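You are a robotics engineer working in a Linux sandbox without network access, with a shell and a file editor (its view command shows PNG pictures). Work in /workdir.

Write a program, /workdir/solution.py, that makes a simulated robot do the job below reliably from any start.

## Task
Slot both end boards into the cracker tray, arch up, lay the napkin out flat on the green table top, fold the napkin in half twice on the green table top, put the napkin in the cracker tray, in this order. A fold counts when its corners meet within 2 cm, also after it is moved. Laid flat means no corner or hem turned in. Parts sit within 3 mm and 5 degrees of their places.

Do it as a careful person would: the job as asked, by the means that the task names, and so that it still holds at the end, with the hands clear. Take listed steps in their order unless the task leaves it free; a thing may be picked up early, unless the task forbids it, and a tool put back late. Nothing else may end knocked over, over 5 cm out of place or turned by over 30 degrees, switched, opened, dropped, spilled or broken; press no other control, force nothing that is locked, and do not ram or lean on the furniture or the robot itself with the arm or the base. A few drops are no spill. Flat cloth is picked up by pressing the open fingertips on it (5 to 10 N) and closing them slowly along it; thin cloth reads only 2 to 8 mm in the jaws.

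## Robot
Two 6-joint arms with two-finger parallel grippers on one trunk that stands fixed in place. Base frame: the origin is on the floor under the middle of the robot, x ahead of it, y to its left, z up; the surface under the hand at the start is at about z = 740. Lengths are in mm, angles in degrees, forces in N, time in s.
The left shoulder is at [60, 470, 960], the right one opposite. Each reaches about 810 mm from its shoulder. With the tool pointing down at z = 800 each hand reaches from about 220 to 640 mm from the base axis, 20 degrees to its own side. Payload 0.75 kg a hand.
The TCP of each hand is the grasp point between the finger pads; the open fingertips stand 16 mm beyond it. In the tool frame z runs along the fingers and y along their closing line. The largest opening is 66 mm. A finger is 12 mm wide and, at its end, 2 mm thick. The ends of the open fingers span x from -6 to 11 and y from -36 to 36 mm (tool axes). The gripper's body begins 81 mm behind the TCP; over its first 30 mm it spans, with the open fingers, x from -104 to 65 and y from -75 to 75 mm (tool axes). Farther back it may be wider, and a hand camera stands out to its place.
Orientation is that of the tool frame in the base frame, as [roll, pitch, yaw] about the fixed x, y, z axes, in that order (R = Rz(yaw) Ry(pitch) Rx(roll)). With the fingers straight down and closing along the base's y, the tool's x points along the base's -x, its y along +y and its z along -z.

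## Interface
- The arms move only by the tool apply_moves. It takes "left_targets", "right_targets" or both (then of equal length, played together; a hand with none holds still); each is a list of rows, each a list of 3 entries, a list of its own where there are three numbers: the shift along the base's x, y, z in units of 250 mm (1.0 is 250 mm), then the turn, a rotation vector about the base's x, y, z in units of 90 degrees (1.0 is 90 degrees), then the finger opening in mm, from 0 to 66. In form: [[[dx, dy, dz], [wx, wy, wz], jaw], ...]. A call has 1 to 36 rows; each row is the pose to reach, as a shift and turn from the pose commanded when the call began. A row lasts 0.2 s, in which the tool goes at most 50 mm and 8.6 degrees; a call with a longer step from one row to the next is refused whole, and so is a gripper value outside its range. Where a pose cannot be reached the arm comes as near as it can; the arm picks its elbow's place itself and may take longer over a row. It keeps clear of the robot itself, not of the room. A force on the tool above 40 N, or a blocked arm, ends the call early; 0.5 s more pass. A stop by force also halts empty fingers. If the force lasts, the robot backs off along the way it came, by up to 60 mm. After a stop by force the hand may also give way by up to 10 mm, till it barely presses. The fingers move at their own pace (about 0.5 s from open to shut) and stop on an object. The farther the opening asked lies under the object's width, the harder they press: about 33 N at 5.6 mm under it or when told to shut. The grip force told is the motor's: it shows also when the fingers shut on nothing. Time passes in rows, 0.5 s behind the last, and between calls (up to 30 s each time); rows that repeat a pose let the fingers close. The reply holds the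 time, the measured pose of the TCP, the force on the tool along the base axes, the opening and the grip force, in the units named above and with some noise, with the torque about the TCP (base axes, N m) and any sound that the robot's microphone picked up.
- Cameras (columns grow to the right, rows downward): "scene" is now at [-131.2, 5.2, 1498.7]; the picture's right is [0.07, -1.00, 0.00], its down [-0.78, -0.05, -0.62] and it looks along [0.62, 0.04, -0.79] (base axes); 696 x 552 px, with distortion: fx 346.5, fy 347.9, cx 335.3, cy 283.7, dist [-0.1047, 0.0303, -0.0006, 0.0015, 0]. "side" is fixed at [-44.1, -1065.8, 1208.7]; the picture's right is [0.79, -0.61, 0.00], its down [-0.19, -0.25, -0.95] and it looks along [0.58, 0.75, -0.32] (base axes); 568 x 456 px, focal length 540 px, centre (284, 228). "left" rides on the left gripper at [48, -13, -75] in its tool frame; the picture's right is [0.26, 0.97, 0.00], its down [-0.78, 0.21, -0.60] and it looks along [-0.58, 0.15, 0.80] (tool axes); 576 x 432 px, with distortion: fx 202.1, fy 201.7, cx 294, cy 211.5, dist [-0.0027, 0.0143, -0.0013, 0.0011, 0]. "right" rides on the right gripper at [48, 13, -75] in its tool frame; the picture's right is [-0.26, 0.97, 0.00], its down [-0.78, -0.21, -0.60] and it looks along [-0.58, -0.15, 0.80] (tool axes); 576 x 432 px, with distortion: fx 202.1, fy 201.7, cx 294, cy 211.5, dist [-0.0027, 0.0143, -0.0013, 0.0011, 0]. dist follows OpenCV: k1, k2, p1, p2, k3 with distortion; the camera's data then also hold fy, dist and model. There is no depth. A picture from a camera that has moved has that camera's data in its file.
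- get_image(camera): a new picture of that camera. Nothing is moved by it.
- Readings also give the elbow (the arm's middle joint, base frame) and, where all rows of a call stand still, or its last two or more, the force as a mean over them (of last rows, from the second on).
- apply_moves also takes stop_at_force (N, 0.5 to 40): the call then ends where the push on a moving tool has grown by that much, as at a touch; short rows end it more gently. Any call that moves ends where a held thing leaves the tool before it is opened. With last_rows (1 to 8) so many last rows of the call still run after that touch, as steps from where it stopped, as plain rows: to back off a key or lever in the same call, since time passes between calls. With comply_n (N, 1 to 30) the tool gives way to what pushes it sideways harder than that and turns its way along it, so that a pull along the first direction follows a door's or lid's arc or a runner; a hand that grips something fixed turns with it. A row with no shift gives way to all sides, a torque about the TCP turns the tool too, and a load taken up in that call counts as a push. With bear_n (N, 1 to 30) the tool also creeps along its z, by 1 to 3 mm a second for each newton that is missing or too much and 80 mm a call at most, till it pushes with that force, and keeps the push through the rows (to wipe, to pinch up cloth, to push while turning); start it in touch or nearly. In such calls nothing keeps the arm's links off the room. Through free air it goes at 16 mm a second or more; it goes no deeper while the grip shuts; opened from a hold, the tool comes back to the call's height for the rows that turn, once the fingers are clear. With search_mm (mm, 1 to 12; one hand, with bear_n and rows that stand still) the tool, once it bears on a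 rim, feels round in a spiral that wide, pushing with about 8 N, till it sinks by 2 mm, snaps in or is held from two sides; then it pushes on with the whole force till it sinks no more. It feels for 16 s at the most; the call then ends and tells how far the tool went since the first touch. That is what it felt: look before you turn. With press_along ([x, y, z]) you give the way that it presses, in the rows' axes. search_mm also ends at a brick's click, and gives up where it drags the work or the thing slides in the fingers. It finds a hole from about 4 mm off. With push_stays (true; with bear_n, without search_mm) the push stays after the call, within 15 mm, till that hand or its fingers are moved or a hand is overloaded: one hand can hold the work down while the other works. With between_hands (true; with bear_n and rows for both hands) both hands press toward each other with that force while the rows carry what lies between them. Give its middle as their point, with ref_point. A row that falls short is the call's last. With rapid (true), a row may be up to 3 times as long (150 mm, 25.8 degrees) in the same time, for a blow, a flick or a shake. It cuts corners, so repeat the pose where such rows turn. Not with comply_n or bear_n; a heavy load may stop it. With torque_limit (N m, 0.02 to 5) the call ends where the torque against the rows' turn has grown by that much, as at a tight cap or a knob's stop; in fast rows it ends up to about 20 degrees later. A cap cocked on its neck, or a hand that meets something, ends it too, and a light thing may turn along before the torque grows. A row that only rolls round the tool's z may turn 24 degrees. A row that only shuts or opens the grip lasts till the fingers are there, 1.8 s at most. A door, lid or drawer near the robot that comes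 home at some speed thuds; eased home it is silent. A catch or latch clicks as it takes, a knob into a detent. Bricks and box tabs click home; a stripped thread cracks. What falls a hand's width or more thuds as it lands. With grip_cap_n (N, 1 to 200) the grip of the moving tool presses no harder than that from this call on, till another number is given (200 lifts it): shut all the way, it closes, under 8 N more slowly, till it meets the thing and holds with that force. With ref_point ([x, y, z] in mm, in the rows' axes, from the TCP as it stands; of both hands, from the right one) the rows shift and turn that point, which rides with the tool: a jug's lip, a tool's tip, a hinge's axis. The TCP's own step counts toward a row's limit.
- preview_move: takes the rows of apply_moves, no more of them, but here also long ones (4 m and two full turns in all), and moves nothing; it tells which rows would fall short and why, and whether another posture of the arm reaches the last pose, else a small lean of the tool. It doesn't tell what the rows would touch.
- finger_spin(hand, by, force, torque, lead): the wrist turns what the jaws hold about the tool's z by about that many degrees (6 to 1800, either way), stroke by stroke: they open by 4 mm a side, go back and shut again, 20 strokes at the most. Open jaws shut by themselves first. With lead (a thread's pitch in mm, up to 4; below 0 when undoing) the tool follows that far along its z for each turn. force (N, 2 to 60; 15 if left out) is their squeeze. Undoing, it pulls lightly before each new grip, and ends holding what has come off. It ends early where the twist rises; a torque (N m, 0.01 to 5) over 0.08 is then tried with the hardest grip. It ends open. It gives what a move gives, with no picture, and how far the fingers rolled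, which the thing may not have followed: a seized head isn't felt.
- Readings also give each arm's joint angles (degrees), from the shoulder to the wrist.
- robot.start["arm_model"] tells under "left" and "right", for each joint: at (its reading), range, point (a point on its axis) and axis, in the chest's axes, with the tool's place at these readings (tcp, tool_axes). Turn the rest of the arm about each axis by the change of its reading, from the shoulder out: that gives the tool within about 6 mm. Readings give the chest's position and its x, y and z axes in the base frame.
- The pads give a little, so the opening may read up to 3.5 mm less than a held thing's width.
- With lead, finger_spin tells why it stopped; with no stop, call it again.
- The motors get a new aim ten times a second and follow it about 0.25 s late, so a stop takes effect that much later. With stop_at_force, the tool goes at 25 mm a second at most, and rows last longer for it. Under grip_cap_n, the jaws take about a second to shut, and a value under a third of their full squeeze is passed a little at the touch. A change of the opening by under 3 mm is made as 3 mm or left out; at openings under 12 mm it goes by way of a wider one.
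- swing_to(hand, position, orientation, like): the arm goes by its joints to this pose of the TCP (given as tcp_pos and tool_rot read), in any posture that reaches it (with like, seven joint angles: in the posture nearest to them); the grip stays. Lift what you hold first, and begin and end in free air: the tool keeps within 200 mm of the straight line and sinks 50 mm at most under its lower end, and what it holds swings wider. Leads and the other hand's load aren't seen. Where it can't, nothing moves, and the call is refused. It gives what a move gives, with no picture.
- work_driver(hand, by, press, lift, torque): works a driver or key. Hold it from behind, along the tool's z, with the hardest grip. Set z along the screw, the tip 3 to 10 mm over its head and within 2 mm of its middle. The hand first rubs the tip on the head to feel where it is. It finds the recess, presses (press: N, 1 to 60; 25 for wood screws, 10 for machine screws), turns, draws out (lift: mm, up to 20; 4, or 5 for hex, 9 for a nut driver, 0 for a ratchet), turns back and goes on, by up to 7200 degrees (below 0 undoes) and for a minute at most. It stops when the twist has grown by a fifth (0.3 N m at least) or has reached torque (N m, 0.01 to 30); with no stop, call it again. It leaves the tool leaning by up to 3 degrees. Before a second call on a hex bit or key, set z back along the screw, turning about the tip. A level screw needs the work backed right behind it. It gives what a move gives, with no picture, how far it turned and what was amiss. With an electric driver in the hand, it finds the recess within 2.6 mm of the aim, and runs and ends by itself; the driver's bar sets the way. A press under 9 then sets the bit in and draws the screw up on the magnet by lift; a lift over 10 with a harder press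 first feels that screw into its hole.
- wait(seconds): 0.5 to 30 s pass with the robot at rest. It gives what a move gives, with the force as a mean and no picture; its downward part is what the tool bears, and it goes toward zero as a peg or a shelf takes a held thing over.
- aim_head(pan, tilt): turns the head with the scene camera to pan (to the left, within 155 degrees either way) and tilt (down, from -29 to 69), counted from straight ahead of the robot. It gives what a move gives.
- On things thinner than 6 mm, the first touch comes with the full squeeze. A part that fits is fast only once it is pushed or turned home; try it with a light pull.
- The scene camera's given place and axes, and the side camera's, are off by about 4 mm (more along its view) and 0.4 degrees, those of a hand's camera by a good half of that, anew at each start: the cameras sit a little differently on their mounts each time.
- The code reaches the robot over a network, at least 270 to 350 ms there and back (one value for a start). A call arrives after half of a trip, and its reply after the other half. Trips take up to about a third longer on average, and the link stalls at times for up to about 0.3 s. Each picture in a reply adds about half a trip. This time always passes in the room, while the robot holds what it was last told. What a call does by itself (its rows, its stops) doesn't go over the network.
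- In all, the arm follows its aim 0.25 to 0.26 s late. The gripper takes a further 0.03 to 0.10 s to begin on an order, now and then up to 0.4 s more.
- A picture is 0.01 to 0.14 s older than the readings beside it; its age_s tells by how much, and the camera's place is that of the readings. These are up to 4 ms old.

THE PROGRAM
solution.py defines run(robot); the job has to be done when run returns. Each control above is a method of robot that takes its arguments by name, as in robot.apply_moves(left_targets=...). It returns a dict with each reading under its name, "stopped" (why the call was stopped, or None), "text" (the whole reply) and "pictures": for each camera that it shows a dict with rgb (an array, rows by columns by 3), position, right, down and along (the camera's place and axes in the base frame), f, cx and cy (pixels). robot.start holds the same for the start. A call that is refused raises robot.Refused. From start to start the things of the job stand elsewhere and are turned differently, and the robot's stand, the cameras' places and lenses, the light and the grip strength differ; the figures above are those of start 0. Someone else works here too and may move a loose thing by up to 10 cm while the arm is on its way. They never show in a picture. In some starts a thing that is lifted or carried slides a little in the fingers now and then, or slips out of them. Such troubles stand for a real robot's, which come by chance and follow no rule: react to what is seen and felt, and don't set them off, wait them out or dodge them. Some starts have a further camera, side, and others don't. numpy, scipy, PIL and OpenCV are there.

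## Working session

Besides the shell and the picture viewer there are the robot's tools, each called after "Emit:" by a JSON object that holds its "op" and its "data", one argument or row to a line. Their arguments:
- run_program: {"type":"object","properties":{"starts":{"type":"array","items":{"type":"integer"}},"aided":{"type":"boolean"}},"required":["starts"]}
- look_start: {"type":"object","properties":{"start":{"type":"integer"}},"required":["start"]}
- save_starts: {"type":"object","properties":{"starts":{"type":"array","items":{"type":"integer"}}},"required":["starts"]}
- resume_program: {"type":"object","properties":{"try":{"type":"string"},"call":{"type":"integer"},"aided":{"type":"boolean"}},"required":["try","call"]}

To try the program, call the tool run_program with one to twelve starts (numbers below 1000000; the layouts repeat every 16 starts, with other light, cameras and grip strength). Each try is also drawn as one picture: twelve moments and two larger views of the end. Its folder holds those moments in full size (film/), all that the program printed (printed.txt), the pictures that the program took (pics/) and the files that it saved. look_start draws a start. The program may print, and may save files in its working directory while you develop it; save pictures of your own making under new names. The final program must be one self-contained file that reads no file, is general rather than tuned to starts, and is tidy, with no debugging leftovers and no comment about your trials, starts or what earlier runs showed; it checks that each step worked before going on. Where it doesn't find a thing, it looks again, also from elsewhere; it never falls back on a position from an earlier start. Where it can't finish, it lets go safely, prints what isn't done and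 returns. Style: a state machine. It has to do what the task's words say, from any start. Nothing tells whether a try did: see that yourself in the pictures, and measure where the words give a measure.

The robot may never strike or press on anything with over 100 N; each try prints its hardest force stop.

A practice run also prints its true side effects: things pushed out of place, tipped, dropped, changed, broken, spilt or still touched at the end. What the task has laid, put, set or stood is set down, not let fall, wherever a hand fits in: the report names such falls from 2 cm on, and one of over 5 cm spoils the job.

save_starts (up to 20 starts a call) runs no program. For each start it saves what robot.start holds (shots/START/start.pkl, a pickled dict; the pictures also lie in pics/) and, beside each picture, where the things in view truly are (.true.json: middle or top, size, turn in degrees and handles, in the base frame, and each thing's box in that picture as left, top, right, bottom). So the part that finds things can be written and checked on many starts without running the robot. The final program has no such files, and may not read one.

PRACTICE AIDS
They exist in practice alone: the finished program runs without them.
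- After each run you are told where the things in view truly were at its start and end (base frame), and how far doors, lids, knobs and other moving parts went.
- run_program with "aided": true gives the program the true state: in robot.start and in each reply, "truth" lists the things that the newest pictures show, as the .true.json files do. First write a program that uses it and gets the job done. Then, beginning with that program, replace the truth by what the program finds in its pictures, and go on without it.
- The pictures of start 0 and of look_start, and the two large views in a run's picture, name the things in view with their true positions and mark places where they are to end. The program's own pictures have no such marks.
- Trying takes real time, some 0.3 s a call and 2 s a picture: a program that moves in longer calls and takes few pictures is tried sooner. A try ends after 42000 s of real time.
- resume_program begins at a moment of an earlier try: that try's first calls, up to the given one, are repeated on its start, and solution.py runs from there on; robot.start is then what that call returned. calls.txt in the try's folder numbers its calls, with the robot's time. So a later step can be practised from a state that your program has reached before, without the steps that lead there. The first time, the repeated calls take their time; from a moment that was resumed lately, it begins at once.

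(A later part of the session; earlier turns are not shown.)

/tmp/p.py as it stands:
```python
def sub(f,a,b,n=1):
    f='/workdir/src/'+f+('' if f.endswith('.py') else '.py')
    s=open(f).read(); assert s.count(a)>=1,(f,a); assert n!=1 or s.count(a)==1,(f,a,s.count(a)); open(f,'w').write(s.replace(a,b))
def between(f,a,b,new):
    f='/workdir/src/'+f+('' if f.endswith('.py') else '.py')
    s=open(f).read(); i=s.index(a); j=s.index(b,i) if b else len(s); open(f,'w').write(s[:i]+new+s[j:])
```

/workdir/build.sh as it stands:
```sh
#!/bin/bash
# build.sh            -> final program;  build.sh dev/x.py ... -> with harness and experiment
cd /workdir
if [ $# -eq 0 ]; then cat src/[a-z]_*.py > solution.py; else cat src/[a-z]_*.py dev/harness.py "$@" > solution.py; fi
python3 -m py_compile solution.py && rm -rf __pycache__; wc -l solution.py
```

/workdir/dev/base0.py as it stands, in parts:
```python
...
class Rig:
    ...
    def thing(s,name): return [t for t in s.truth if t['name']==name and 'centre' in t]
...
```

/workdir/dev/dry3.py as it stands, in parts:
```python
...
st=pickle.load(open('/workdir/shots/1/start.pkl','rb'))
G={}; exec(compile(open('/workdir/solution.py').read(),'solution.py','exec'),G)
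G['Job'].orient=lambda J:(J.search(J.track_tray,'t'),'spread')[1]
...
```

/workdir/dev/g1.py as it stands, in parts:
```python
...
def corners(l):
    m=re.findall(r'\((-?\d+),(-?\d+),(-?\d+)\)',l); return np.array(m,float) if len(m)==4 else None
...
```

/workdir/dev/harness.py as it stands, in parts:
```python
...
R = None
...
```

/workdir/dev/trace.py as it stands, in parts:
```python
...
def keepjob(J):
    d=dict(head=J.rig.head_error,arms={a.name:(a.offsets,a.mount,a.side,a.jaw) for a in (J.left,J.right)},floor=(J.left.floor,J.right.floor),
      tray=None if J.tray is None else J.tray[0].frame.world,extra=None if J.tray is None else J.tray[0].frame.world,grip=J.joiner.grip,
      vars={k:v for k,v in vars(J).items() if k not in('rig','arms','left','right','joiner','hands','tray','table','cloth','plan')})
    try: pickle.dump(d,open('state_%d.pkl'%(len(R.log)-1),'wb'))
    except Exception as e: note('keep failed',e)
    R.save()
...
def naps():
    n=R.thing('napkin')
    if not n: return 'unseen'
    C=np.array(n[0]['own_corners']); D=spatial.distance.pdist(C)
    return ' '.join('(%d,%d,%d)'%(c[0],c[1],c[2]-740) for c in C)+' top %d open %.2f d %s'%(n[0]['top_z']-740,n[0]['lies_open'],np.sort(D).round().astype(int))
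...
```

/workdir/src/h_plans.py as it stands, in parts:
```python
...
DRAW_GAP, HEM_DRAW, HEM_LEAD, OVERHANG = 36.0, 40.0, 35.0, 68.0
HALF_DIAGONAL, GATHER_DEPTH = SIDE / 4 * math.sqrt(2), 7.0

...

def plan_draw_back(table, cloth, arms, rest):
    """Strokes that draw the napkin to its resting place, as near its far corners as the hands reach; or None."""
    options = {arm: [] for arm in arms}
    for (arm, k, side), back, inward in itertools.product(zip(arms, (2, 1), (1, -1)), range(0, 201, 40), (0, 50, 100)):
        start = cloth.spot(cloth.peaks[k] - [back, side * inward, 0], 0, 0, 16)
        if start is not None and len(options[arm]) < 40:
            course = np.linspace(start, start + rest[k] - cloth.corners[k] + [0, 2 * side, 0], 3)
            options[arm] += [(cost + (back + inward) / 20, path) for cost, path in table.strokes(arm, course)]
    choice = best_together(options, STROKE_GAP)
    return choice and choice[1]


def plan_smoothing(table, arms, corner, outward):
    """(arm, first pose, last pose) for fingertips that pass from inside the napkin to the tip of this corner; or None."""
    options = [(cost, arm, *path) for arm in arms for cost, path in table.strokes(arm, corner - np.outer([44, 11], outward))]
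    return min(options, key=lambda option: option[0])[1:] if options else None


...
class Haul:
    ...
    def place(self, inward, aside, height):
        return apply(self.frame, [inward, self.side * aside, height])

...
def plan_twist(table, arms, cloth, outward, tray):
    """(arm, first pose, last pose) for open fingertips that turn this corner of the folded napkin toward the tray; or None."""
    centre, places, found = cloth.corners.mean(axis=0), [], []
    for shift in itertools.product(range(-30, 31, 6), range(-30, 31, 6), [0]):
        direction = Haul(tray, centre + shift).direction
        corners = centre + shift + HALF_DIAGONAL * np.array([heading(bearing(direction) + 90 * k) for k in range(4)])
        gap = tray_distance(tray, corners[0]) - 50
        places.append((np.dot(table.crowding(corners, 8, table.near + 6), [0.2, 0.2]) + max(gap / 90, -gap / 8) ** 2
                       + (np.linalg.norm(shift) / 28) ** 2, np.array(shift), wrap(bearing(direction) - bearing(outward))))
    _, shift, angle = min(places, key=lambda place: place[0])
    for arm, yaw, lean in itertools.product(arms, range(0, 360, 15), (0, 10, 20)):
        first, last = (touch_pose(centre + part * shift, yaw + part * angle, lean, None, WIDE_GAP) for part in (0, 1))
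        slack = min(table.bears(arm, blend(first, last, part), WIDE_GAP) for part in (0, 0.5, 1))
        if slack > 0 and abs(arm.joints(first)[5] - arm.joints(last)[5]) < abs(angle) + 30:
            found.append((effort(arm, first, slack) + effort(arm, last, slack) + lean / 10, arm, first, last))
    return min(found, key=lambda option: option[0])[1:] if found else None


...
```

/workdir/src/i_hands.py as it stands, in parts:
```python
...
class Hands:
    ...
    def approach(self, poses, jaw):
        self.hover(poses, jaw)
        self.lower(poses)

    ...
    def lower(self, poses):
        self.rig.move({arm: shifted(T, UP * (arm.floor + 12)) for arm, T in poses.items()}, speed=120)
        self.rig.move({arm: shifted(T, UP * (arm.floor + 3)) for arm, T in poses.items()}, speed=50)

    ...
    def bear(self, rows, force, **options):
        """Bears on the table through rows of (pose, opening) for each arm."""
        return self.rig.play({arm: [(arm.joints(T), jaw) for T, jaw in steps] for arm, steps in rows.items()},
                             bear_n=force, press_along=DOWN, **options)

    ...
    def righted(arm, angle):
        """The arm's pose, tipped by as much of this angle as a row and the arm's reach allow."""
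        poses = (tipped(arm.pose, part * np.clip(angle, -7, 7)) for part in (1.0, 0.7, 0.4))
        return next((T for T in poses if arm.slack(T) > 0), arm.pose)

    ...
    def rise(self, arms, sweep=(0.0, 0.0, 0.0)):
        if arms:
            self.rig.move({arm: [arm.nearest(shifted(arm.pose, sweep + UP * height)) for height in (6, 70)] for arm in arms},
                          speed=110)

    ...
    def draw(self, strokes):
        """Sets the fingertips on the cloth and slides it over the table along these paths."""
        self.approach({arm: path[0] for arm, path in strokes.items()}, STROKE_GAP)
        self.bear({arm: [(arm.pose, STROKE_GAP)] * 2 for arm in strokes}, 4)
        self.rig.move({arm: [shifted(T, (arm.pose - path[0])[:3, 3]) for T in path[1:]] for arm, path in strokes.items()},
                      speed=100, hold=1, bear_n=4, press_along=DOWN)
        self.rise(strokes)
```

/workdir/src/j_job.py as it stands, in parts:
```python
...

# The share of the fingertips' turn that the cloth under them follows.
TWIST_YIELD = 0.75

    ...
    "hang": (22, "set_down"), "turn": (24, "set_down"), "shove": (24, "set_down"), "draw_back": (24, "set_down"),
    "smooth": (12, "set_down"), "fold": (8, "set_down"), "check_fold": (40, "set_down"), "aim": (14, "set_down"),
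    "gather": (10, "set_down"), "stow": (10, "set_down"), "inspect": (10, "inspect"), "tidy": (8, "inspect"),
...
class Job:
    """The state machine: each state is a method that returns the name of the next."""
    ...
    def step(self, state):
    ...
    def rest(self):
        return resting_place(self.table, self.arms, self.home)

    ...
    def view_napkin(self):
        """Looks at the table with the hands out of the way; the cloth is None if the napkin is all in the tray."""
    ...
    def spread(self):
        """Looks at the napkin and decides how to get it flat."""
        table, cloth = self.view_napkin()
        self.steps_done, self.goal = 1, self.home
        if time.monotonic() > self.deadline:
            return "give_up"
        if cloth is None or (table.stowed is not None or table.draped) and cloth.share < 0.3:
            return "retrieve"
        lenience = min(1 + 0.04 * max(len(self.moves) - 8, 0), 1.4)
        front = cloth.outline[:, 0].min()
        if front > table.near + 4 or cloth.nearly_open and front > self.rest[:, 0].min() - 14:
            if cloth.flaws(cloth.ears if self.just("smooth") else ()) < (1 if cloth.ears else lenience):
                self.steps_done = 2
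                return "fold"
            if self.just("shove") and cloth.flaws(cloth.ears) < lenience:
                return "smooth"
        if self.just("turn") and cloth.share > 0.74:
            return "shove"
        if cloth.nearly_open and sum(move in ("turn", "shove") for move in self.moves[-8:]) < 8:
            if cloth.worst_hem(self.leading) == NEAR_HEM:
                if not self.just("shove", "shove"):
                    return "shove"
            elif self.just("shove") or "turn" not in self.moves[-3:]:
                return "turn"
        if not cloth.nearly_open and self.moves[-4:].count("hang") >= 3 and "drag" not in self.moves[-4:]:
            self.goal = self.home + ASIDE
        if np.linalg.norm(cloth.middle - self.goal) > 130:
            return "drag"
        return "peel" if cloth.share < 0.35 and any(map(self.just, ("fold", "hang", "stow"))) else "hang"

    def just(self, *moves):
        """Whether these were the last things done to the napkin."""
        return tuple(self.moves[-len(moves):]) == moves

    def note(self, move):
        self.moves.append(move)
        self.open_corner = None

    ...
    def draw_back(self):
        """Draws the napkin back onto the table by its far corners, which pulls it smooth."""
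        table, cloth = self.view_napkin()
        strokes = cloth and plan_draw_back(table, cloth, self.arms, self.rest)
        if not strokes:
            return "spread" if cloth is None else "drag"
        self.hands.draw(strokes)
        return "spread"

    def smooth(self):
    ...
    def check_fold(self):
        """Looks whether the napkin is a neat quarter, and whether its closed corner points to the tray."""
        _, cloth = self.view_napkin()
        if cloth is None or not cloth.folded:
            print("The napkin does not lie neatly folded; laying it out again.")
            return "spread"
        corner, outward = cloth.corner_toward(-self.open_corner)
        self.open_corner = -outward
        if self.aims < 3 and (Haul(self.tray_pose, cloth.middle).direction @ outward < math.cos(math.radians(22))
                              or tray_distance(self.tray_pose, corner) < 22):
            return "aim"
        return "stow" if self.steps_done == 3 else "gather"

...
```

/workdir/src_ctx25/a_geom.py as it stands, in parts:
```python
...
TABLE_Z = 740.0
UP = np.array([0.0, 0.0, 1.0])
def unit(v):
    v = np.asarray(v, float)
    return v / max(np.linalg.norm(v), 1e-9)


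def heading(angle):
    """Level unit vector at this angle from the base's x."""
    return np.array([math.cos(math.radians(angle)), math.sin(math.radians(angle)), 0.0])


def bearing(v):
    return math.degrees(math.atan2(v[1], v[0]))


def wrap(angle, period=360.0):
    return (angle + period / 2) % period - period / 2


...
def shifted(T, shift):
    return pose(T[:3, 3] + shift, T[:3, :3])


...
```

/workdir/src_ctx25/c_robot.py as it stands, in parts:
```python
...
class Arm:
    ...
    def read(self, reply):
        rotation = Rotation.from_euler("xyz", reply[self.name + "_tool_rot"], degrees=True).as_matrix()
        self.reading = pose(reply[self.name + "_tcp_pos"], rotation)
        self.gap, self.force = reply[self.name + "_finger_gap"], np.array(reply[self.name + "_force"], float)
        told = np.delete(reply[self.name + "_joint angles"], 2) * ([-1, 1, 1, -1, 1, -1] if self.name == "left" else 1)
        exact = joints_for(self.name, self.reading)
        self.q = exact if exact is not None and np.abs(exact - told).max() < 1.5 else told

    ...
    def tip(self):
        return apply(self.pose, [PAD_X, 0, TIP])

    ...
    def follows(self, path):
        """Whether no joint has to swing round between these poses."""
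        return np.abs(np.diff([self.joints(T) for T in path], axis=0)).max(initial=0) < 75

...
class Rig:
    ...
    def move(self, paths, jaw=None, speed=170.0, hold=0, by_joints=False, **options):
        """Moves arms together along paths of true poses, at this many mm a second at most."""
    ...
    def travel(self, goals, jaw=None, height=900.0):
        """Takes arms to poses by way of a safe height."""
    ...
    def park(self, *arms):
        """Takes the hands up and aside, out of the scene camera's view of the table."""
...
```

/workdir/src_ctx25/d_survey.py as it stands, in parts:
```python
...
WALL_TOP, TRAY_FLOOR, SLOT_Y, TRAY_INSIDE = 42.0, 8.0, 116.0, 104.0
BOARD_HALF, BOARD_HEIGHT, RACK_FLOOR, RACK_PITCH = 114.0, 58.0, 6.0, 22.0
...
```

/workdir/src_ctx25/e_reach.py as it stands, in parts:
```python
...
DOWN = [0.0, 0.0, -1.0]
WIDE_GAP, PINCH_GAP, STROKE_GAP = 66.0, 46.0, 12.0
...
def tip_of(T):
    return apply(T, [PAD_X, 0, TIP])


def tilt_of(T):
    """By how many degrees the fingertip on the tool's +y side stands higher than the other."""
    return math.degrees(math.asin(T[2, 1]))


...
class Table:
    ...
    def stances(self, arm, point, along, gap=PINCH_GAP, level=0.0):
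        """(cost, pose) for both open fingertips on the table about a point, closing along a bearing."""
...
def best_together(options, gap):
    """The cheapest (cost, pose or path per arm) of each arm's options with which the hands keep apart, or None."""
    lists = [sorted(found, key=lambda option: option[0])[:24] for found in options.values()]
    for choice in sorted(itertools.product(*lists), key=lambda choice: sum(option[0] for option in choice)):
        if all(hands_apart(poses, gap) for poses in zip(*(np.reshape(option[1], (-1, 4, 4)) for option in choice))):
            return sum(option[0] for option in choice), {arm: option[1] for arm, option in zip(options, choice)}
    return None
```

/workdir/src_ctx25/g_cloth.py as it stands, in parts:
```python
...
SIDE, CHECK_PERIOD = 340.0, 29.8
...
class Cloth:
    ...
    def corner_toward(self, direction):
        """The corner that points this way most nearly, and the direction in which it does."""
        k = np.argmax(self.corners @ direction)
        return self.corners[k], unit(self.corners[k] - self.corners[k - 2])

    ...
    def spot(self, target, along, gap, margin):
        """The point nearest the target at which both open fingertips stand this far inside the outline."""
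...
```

```bash
cd /workdir; cp -r src src_ctx26; cd dev; cat > ed1.py <<'E'
from p import *
between('h_plans','def plan_draw_back','def plan_smoothing','''def plan_draw_back(table, cloth, corners, rest):
    """Strokes that draw the napkin to its resting place, each hand as near to a far corner as it reaches; or None."""
    options = {arm: [] for arm in corners}
    for (arm, k), back, inward in itertools.product(corners.items(), range(0, 201, 40), (0, 50, 100)):
        side = 2 * k - 3
        start = cloth.spot(cloth.peaks[k] - [back, side * inward, 0], 0, 0, 16)
        if start is not None and len(options[arm]) < 40:
            course = np.linspace(start, start + rest[k] - cloth.corners[k] + [0, 2 * side, 0], 3)
            options[arm] += [(cost + (back + inward) / 20, path) for cost, path in table.strokes(arm, course)]
    choice = best_together(options, STROKE_GAP)
    return choice and choice[1]


''')
sub('j_job','''        strokes = cloth and plan_draw_back(table, cloth, self.arms, self.rest)
        if not strokes:
            return "spread" if cloth is None else "drag"
        self.hands.draw(strokes)
        return "spread"
''','''        strokes = cloth and plan_draw_back(table, cloth, {self.left: 2, self.right: 1}, self.rest)
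        if not strokes:
            return "spread" if cloth is None else "drag"
        self.hands.draw(strokes)
        return "tug" if cloth.peaks[1, 0] - tip_of(strokes[self.right][0])[0] > 80 else "spread"

    def tug(self):
        """Has the left hand pull out the waves behind the far right corner, which the right hand could not get near."""
        table, cloth = self.view_napkin()
        if cloth and cloth.nearly_open and cloth.lengths[2] - cloth.lengths[0] > 8 and self.rest[1, 0] - cloth.corners[1, 0] > 8:
            strokes = plan_draw_back(table, cloth, {self.left: 1}, self.rest)
            if strokes:
                self.hands.draw(strokes)
        return "spread"
''')
sub('j_job','''"smooth": (12, "set_down"), "fold": (8, "set_down"), "check_fold": (40, "set_down"), "aim": (14, "set_down"),''',
 '''"tug": (24, "set_down"), "smooth": (12, "set_down"), "fold": (8, "set_down"), "check_fold": (60, "set_down"), "aim": (36, "set_down"),''')
sub('j_job','''        if self.just("turn") and cloth.share > 0.74:''','''        if self.just("shove") and cloth.nearly_open and cloth.lengths[[0, 2]].max() < SIDE - 6:
            self.leading = heading(0)
        if self.just("turn") and cloth.share > 0.74:''')
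sub('j_job','self.aims < 3','self.aims < MOST_TWISTS',3)
sub('j_job','''# The share of the fingertips' turn that the cloth under them follows.
TWIST_YIELD = 0.75''','''# The share of the fingertips' turn that the cloth under them follows, and how often one fold is turned.
TWIST_YIELD, MOST_TWISTS = 0.72, 6''')
sub('h_plans','''    """(arm, first pose, last pose) for open fingertips that turn this corner of the folded napkin toward the tray; or None."""
''','''    """(arm, first pose, last pose) for open fingertips that turn this corner of the folded napkin toward the tray; or None.

    They turn clockwise, which draws the top layer back from where the second fold has left it.
    """
''')
sub('h_plans','''    _, shift, angle = min(places, key=lambda place: place[0])
''','''    _, shift, angle = min(places, key=lambda place: place[0])
    angle = max(wrap(angle + 120) - 120, -LONGEST_TWIST)
''')
sub('h_plans','HALF_DIAGONAL, GATHER_DEPTH = SIDE / 4 * math.sqrt(2), 7.0','HALF_DIAGONAL, GATHER_DEPTH, LONGEST_TWIST = SIDE / 4 * math.sqrt(2), 7.0, 120.0')
E
python3 ed1.py; grep -n "def wrap" -A3 ../src/a_geom.py
cat > e53.py <<'E'
# CW twist; ironing on half of the starts; in-tray trials after the end
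CAP=2400
def own(): return np.array(R.thing('napkin')[0]['own_corners'])
def iron(J,sides=(1,-1)):
    H=J.hands; K,r=J.cloth.corner_toward(J.open_corner); C,_=J.cloth.corner_toward(-r); w=np.cross(UP,r)
    for s in sides:
        D,_=J.cloth.corner_toward(s*w); along=unit(D-C); inw=unit(K-D); n=np.linalg.norm(D-C)
        for at in (42,n/2+4,n-38):
            P=C+along*at+inw*11
            o=[(c+(a is J.right)*0.2,a,T) for a in J.arms for c,T in J.table.stances(a,P,bearing(along),WIDE_GAP)]
            if not o: note('iron: no stance'); continue
            _,a,T=min(o,key=lambda x:x[0])
            other=J.left if a is J.right else J.right
            J.rig.park(other)
            if a.tip[2]<TABLE_Z+50: J.rig.move({a:shifted(T,UP*35)},jaw=STROKE_GAP,speed=120); H.lower({a:T})
            else: H.approach({a:T},STROKE_GAP)
            H.bear({a:[(a.pose,STROKE_GAP)]*3},10)
            lv=H.righted(a,-1.3*tilt_of(a.pose))
            H.bear({a:[(lv,STROKE_GAP)]*2+[(lv,g) for g in np.linspace(STROKE_GAP,WIDE_GAP,7)[1:]]+[(lv,WIDE_GAP)]},10)
            J.rig.move({a:shifted(a.pose,UP*35)},speed=100)
        note('ironed',s,naps())
def trial(J):
    H,a=J.hands,J.right; C=own(); mid=np.array(R.thing('napkin')[0]['centre']); K=np.median(C,axis=0); r=unit((K-mid)*[1,1,0]); K[2]=TABLE_Z+TRAY_FLOOR
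    note('TRIAL',naps())
    for back,by in ((75,35),):
        o=J.table.strokes(a,[K-r*back,K-r*(back-by)])
        if not o: note('no stroke'); continue
        P=min(o,key=lambda x:x[0])[1]; over=shifted(P[0],UP*(BOARD_HEIGHT+8))
        J.rig.travel({a:over},jaw=STROKE_GAP,height=860); H.lower({a:P[0]}); H.bear({a:[(a.pose,STROKE_GAP)]*2},4); note('touched',naps())
        J.rig.move({a:shifted(P[1],(a.pose-P[0])[:3,3])},speed=30,hold=1,bear_n=4,press_along=DOWN); note('stroked',naps())
        H.rise([a]); J.rig.park(a); J.view_napkin()
def experiment(R):
    J=Job(R); J.deadline+=1e5; state='orient'; seq=''; ironing=int(R.start['left_tcp_pos'][0]*10)%2; ironed=False
    while state!='done':
        if time.time()-R.t0>CAP and state in("hang","drag","shove","turn","retrieve","peel"): seq+='$'; break
        if state=='fold': ironed=False
        if state=='gather' and ironing and not ironed:
            ironed=True; seq+='I'
            try: iron(J)
            except Setback as e: note('iron setback',e)
            state='check_fold'; continue
        seq+={'spread':'','check_fold':'','set_down':'!','shove':'i','smooth':'m','draw_back':'','stow':'T','fold':'F','fetch_board':'b','seat_board':'','orient':'','count_boards':'?','tidy':'y','inspect':'','tug':'u'}.get(state,state[0])
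        state=J.step(state)
    keepjob(J); print(); print(seq,J.steps_done,naps()[-26:],end=' ')
    if J.steps_done==4: trial(J); print('trial',naps()[-22:])
E
python3 - <<'E'
s=open('/workdir/dev/trace.py').read()
s=s.replace("if k not in('rig',","if k not in('haul','rig',")
open('/workdir/dev/trace.py','w').write(s)
E
cd ..; ./build.sh dev/trace.py dev/e53.py; cd dev; timeout 500 python3 dry3.py | tail -8
```

```text
31:def wrap(angle, period=360.0):
32-    return (angle + period / 2) % period - period / 2
33-
34-
3085 solution.py
orient; spread; drag; spread; hang; draw back; tug; spread; shove; draw back; tug; spread; hang; spread; peel; spread; hang; draw back; calls 100 sim 232 real 13

 80 lines; ['[21 t42 r1] lay end [230. 158.] line 90 travel [-1.  0.] run 385  l [265. 307.] yaw 90 lean 0 r [265.   9.] yaw -90 lean 0', '[64 t142 r12] lay end [590. 206.] line 80 travel [ 1.  -0.2] run 360  l [581. 359.] yaw -102 lean 0 r [530.  65.] yaw -101 lean 40 askew', '[93 t213 r13] lay end [230. 158.] line 90 travel [-1.  0.] run 385  l [265. 307.] yaw -91 lean 0 r [265.   9.] yaw -90 lean 0']
```

```bash
cd /workdir/dev; sed -e "s/^shapes=.*/shapes=[rect(291,637,-22,324),rect(350,522,30,202),dia(440,130,50),dia(440,130,-40),dia(440,130,-80),dia(440,130,-80),dia(440,130,-80),dia(440,130,-80)]/" dry3.py > dry4.py; cat dummy.py | head -40; timeout 500 python3 dry4.py | tail -8; grep -c . /tmp/dry/dev.txt; grep "twist\|iron\|rror" /tmp/dry/dev.txt | cut -c1-200
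```

```text
from v import *
import time
class Dummy:
    """follows commands exactly (with the sag model undone roughly); shows one picture"""
    class Refused(Exception): pass
    def __init__(s,start,pic):
        s.pic=pic; s.T={h:rd(start,h) for h in('left','right')}; s.gap={'left':66,'right':66}; s.t=0; s.start=s.reply(); s.rows=0
        s.C={h:forward(h,command_for(joints_for(h,T),np.zeros(6))) for h,T in s.T.items()}
    def reply(s):
        r={'stopped':None,'text':'','time':s.t}
        for h,T in s.T.items():
            q=joints_for(h,T); r[h+'_tcp_pos']=T[:3,3]; r[h+'_tool_rot']=Rotation.from_matrix(T[:3,:3]).as_euler('xyz',degrees=True)
            r[h+'_finger_gap']=s.gap[h]; r[h+'_force']=[0,0,0]; r[h+'_joint angles']=np.insert(q*([-1,1,1,-1,1,-1] if h=='left' else 1),2,0)
        return r
    def get_image(s,camera): return {'pictures':{camera:s.pic}}
    def apply_moves(s,**k):
        for h in s.T:
            rows=k.get(h+'_targets')
            if not rows: continue
            P=np.array([[0,0,0]]+[r[0] for r in rows])*250; assert len(rows)<=36 and np.linalg.norm(np.diff(P,axis=0),axis=1).max()<=50.01,('step',np.linalg.norm(np.diff(P,axis=0),axis=1).round(),s.reply()[h+'_joint angles'].round(),s.T[h][:3,3].round())
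            q=joints_for(h,s.T[h]); C0=s.C[h]; n=len(rows)
            for d,w,j in rows:
                C=pose(C0[:3,3]+np.array(d)*250,turn(np.array(w)*90)@C0[:3,:3]); c=joints_for(h,C)
                if c is None: r=s.reply(); r['stopped']='short'; return r
                assert apart(C,s.C[h])[1]<8.61,'turn'
                for _ in range(3): q=q+np.clip(0,c-command_for(q,np.ones(6)),c-command_for(q,-np.ones(6)))
                s.C[h]=C; s.T[h]=forward(h,q); s.gap[h]=max(j,2)
        s.t+=n*.2+.8
        return s.reply()
def picture(f):
    p=json.load(open(f[:-4]+'.json')); p['rgb']=cv2.imread(f)[:,:,::-1].copy(); return p
orient; spread; fold; check fold; aim; check fold; aim; check fold; aim; check fold; gather; check fold; stow; inspect; The napkin is not all in the tray; laying it out again.
spread; peel; spread; calls 103 sim 217 real 5

 71 lines; ['[3 t4 r2] lay end [350. 194.] line 90 travel [-1.  0.] run 225']
70
[20 t54 r2] twist l [436. 116.] yaw 165 lean 0 l [436. 116.] yaw 45 lean 0
[27 t70 r2] twisted unseen
[29 t76 r3] twist l [440. 130.] yaw 165 lean 0 l [440. 130.] yaw 45 lean 0
[36 t92 r3] twisted unseen
[38 t99 r3] twist l [440. 130.] yaw 90 lean 0 l [440. 130.] yaw 47 lean 0
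[45 t112 r3] twisted unseen
```

```bash
cd /workdir/dev; sed -i "s/open('\/workdir\/solution.py').read()/open('\/workdir\/solution.py').read().replace('*10)%2','*0)+1')/" dry4.py; timeout 500 python3 dry4.py | tail -4; grep "iron\|rror" /tmp/dry/dev.txt | cut -c1-200
```

```text
orient; spread; fold; check fold; aim; check fold; aim; check fold; aim; check fold; check fold; gather; check fold; stow; inspect; The napkin is not all in the tray; laying it out again.
spread; calls 130 sim 261 real 5

 77 lines; ['[3 t4 r2] lay end [350. 194.] line 90 travel [-1.  0.] run 225']
[65 t153 r4] ironed 1 unseen
[83 t181 r4] ironed -1 unseen
```

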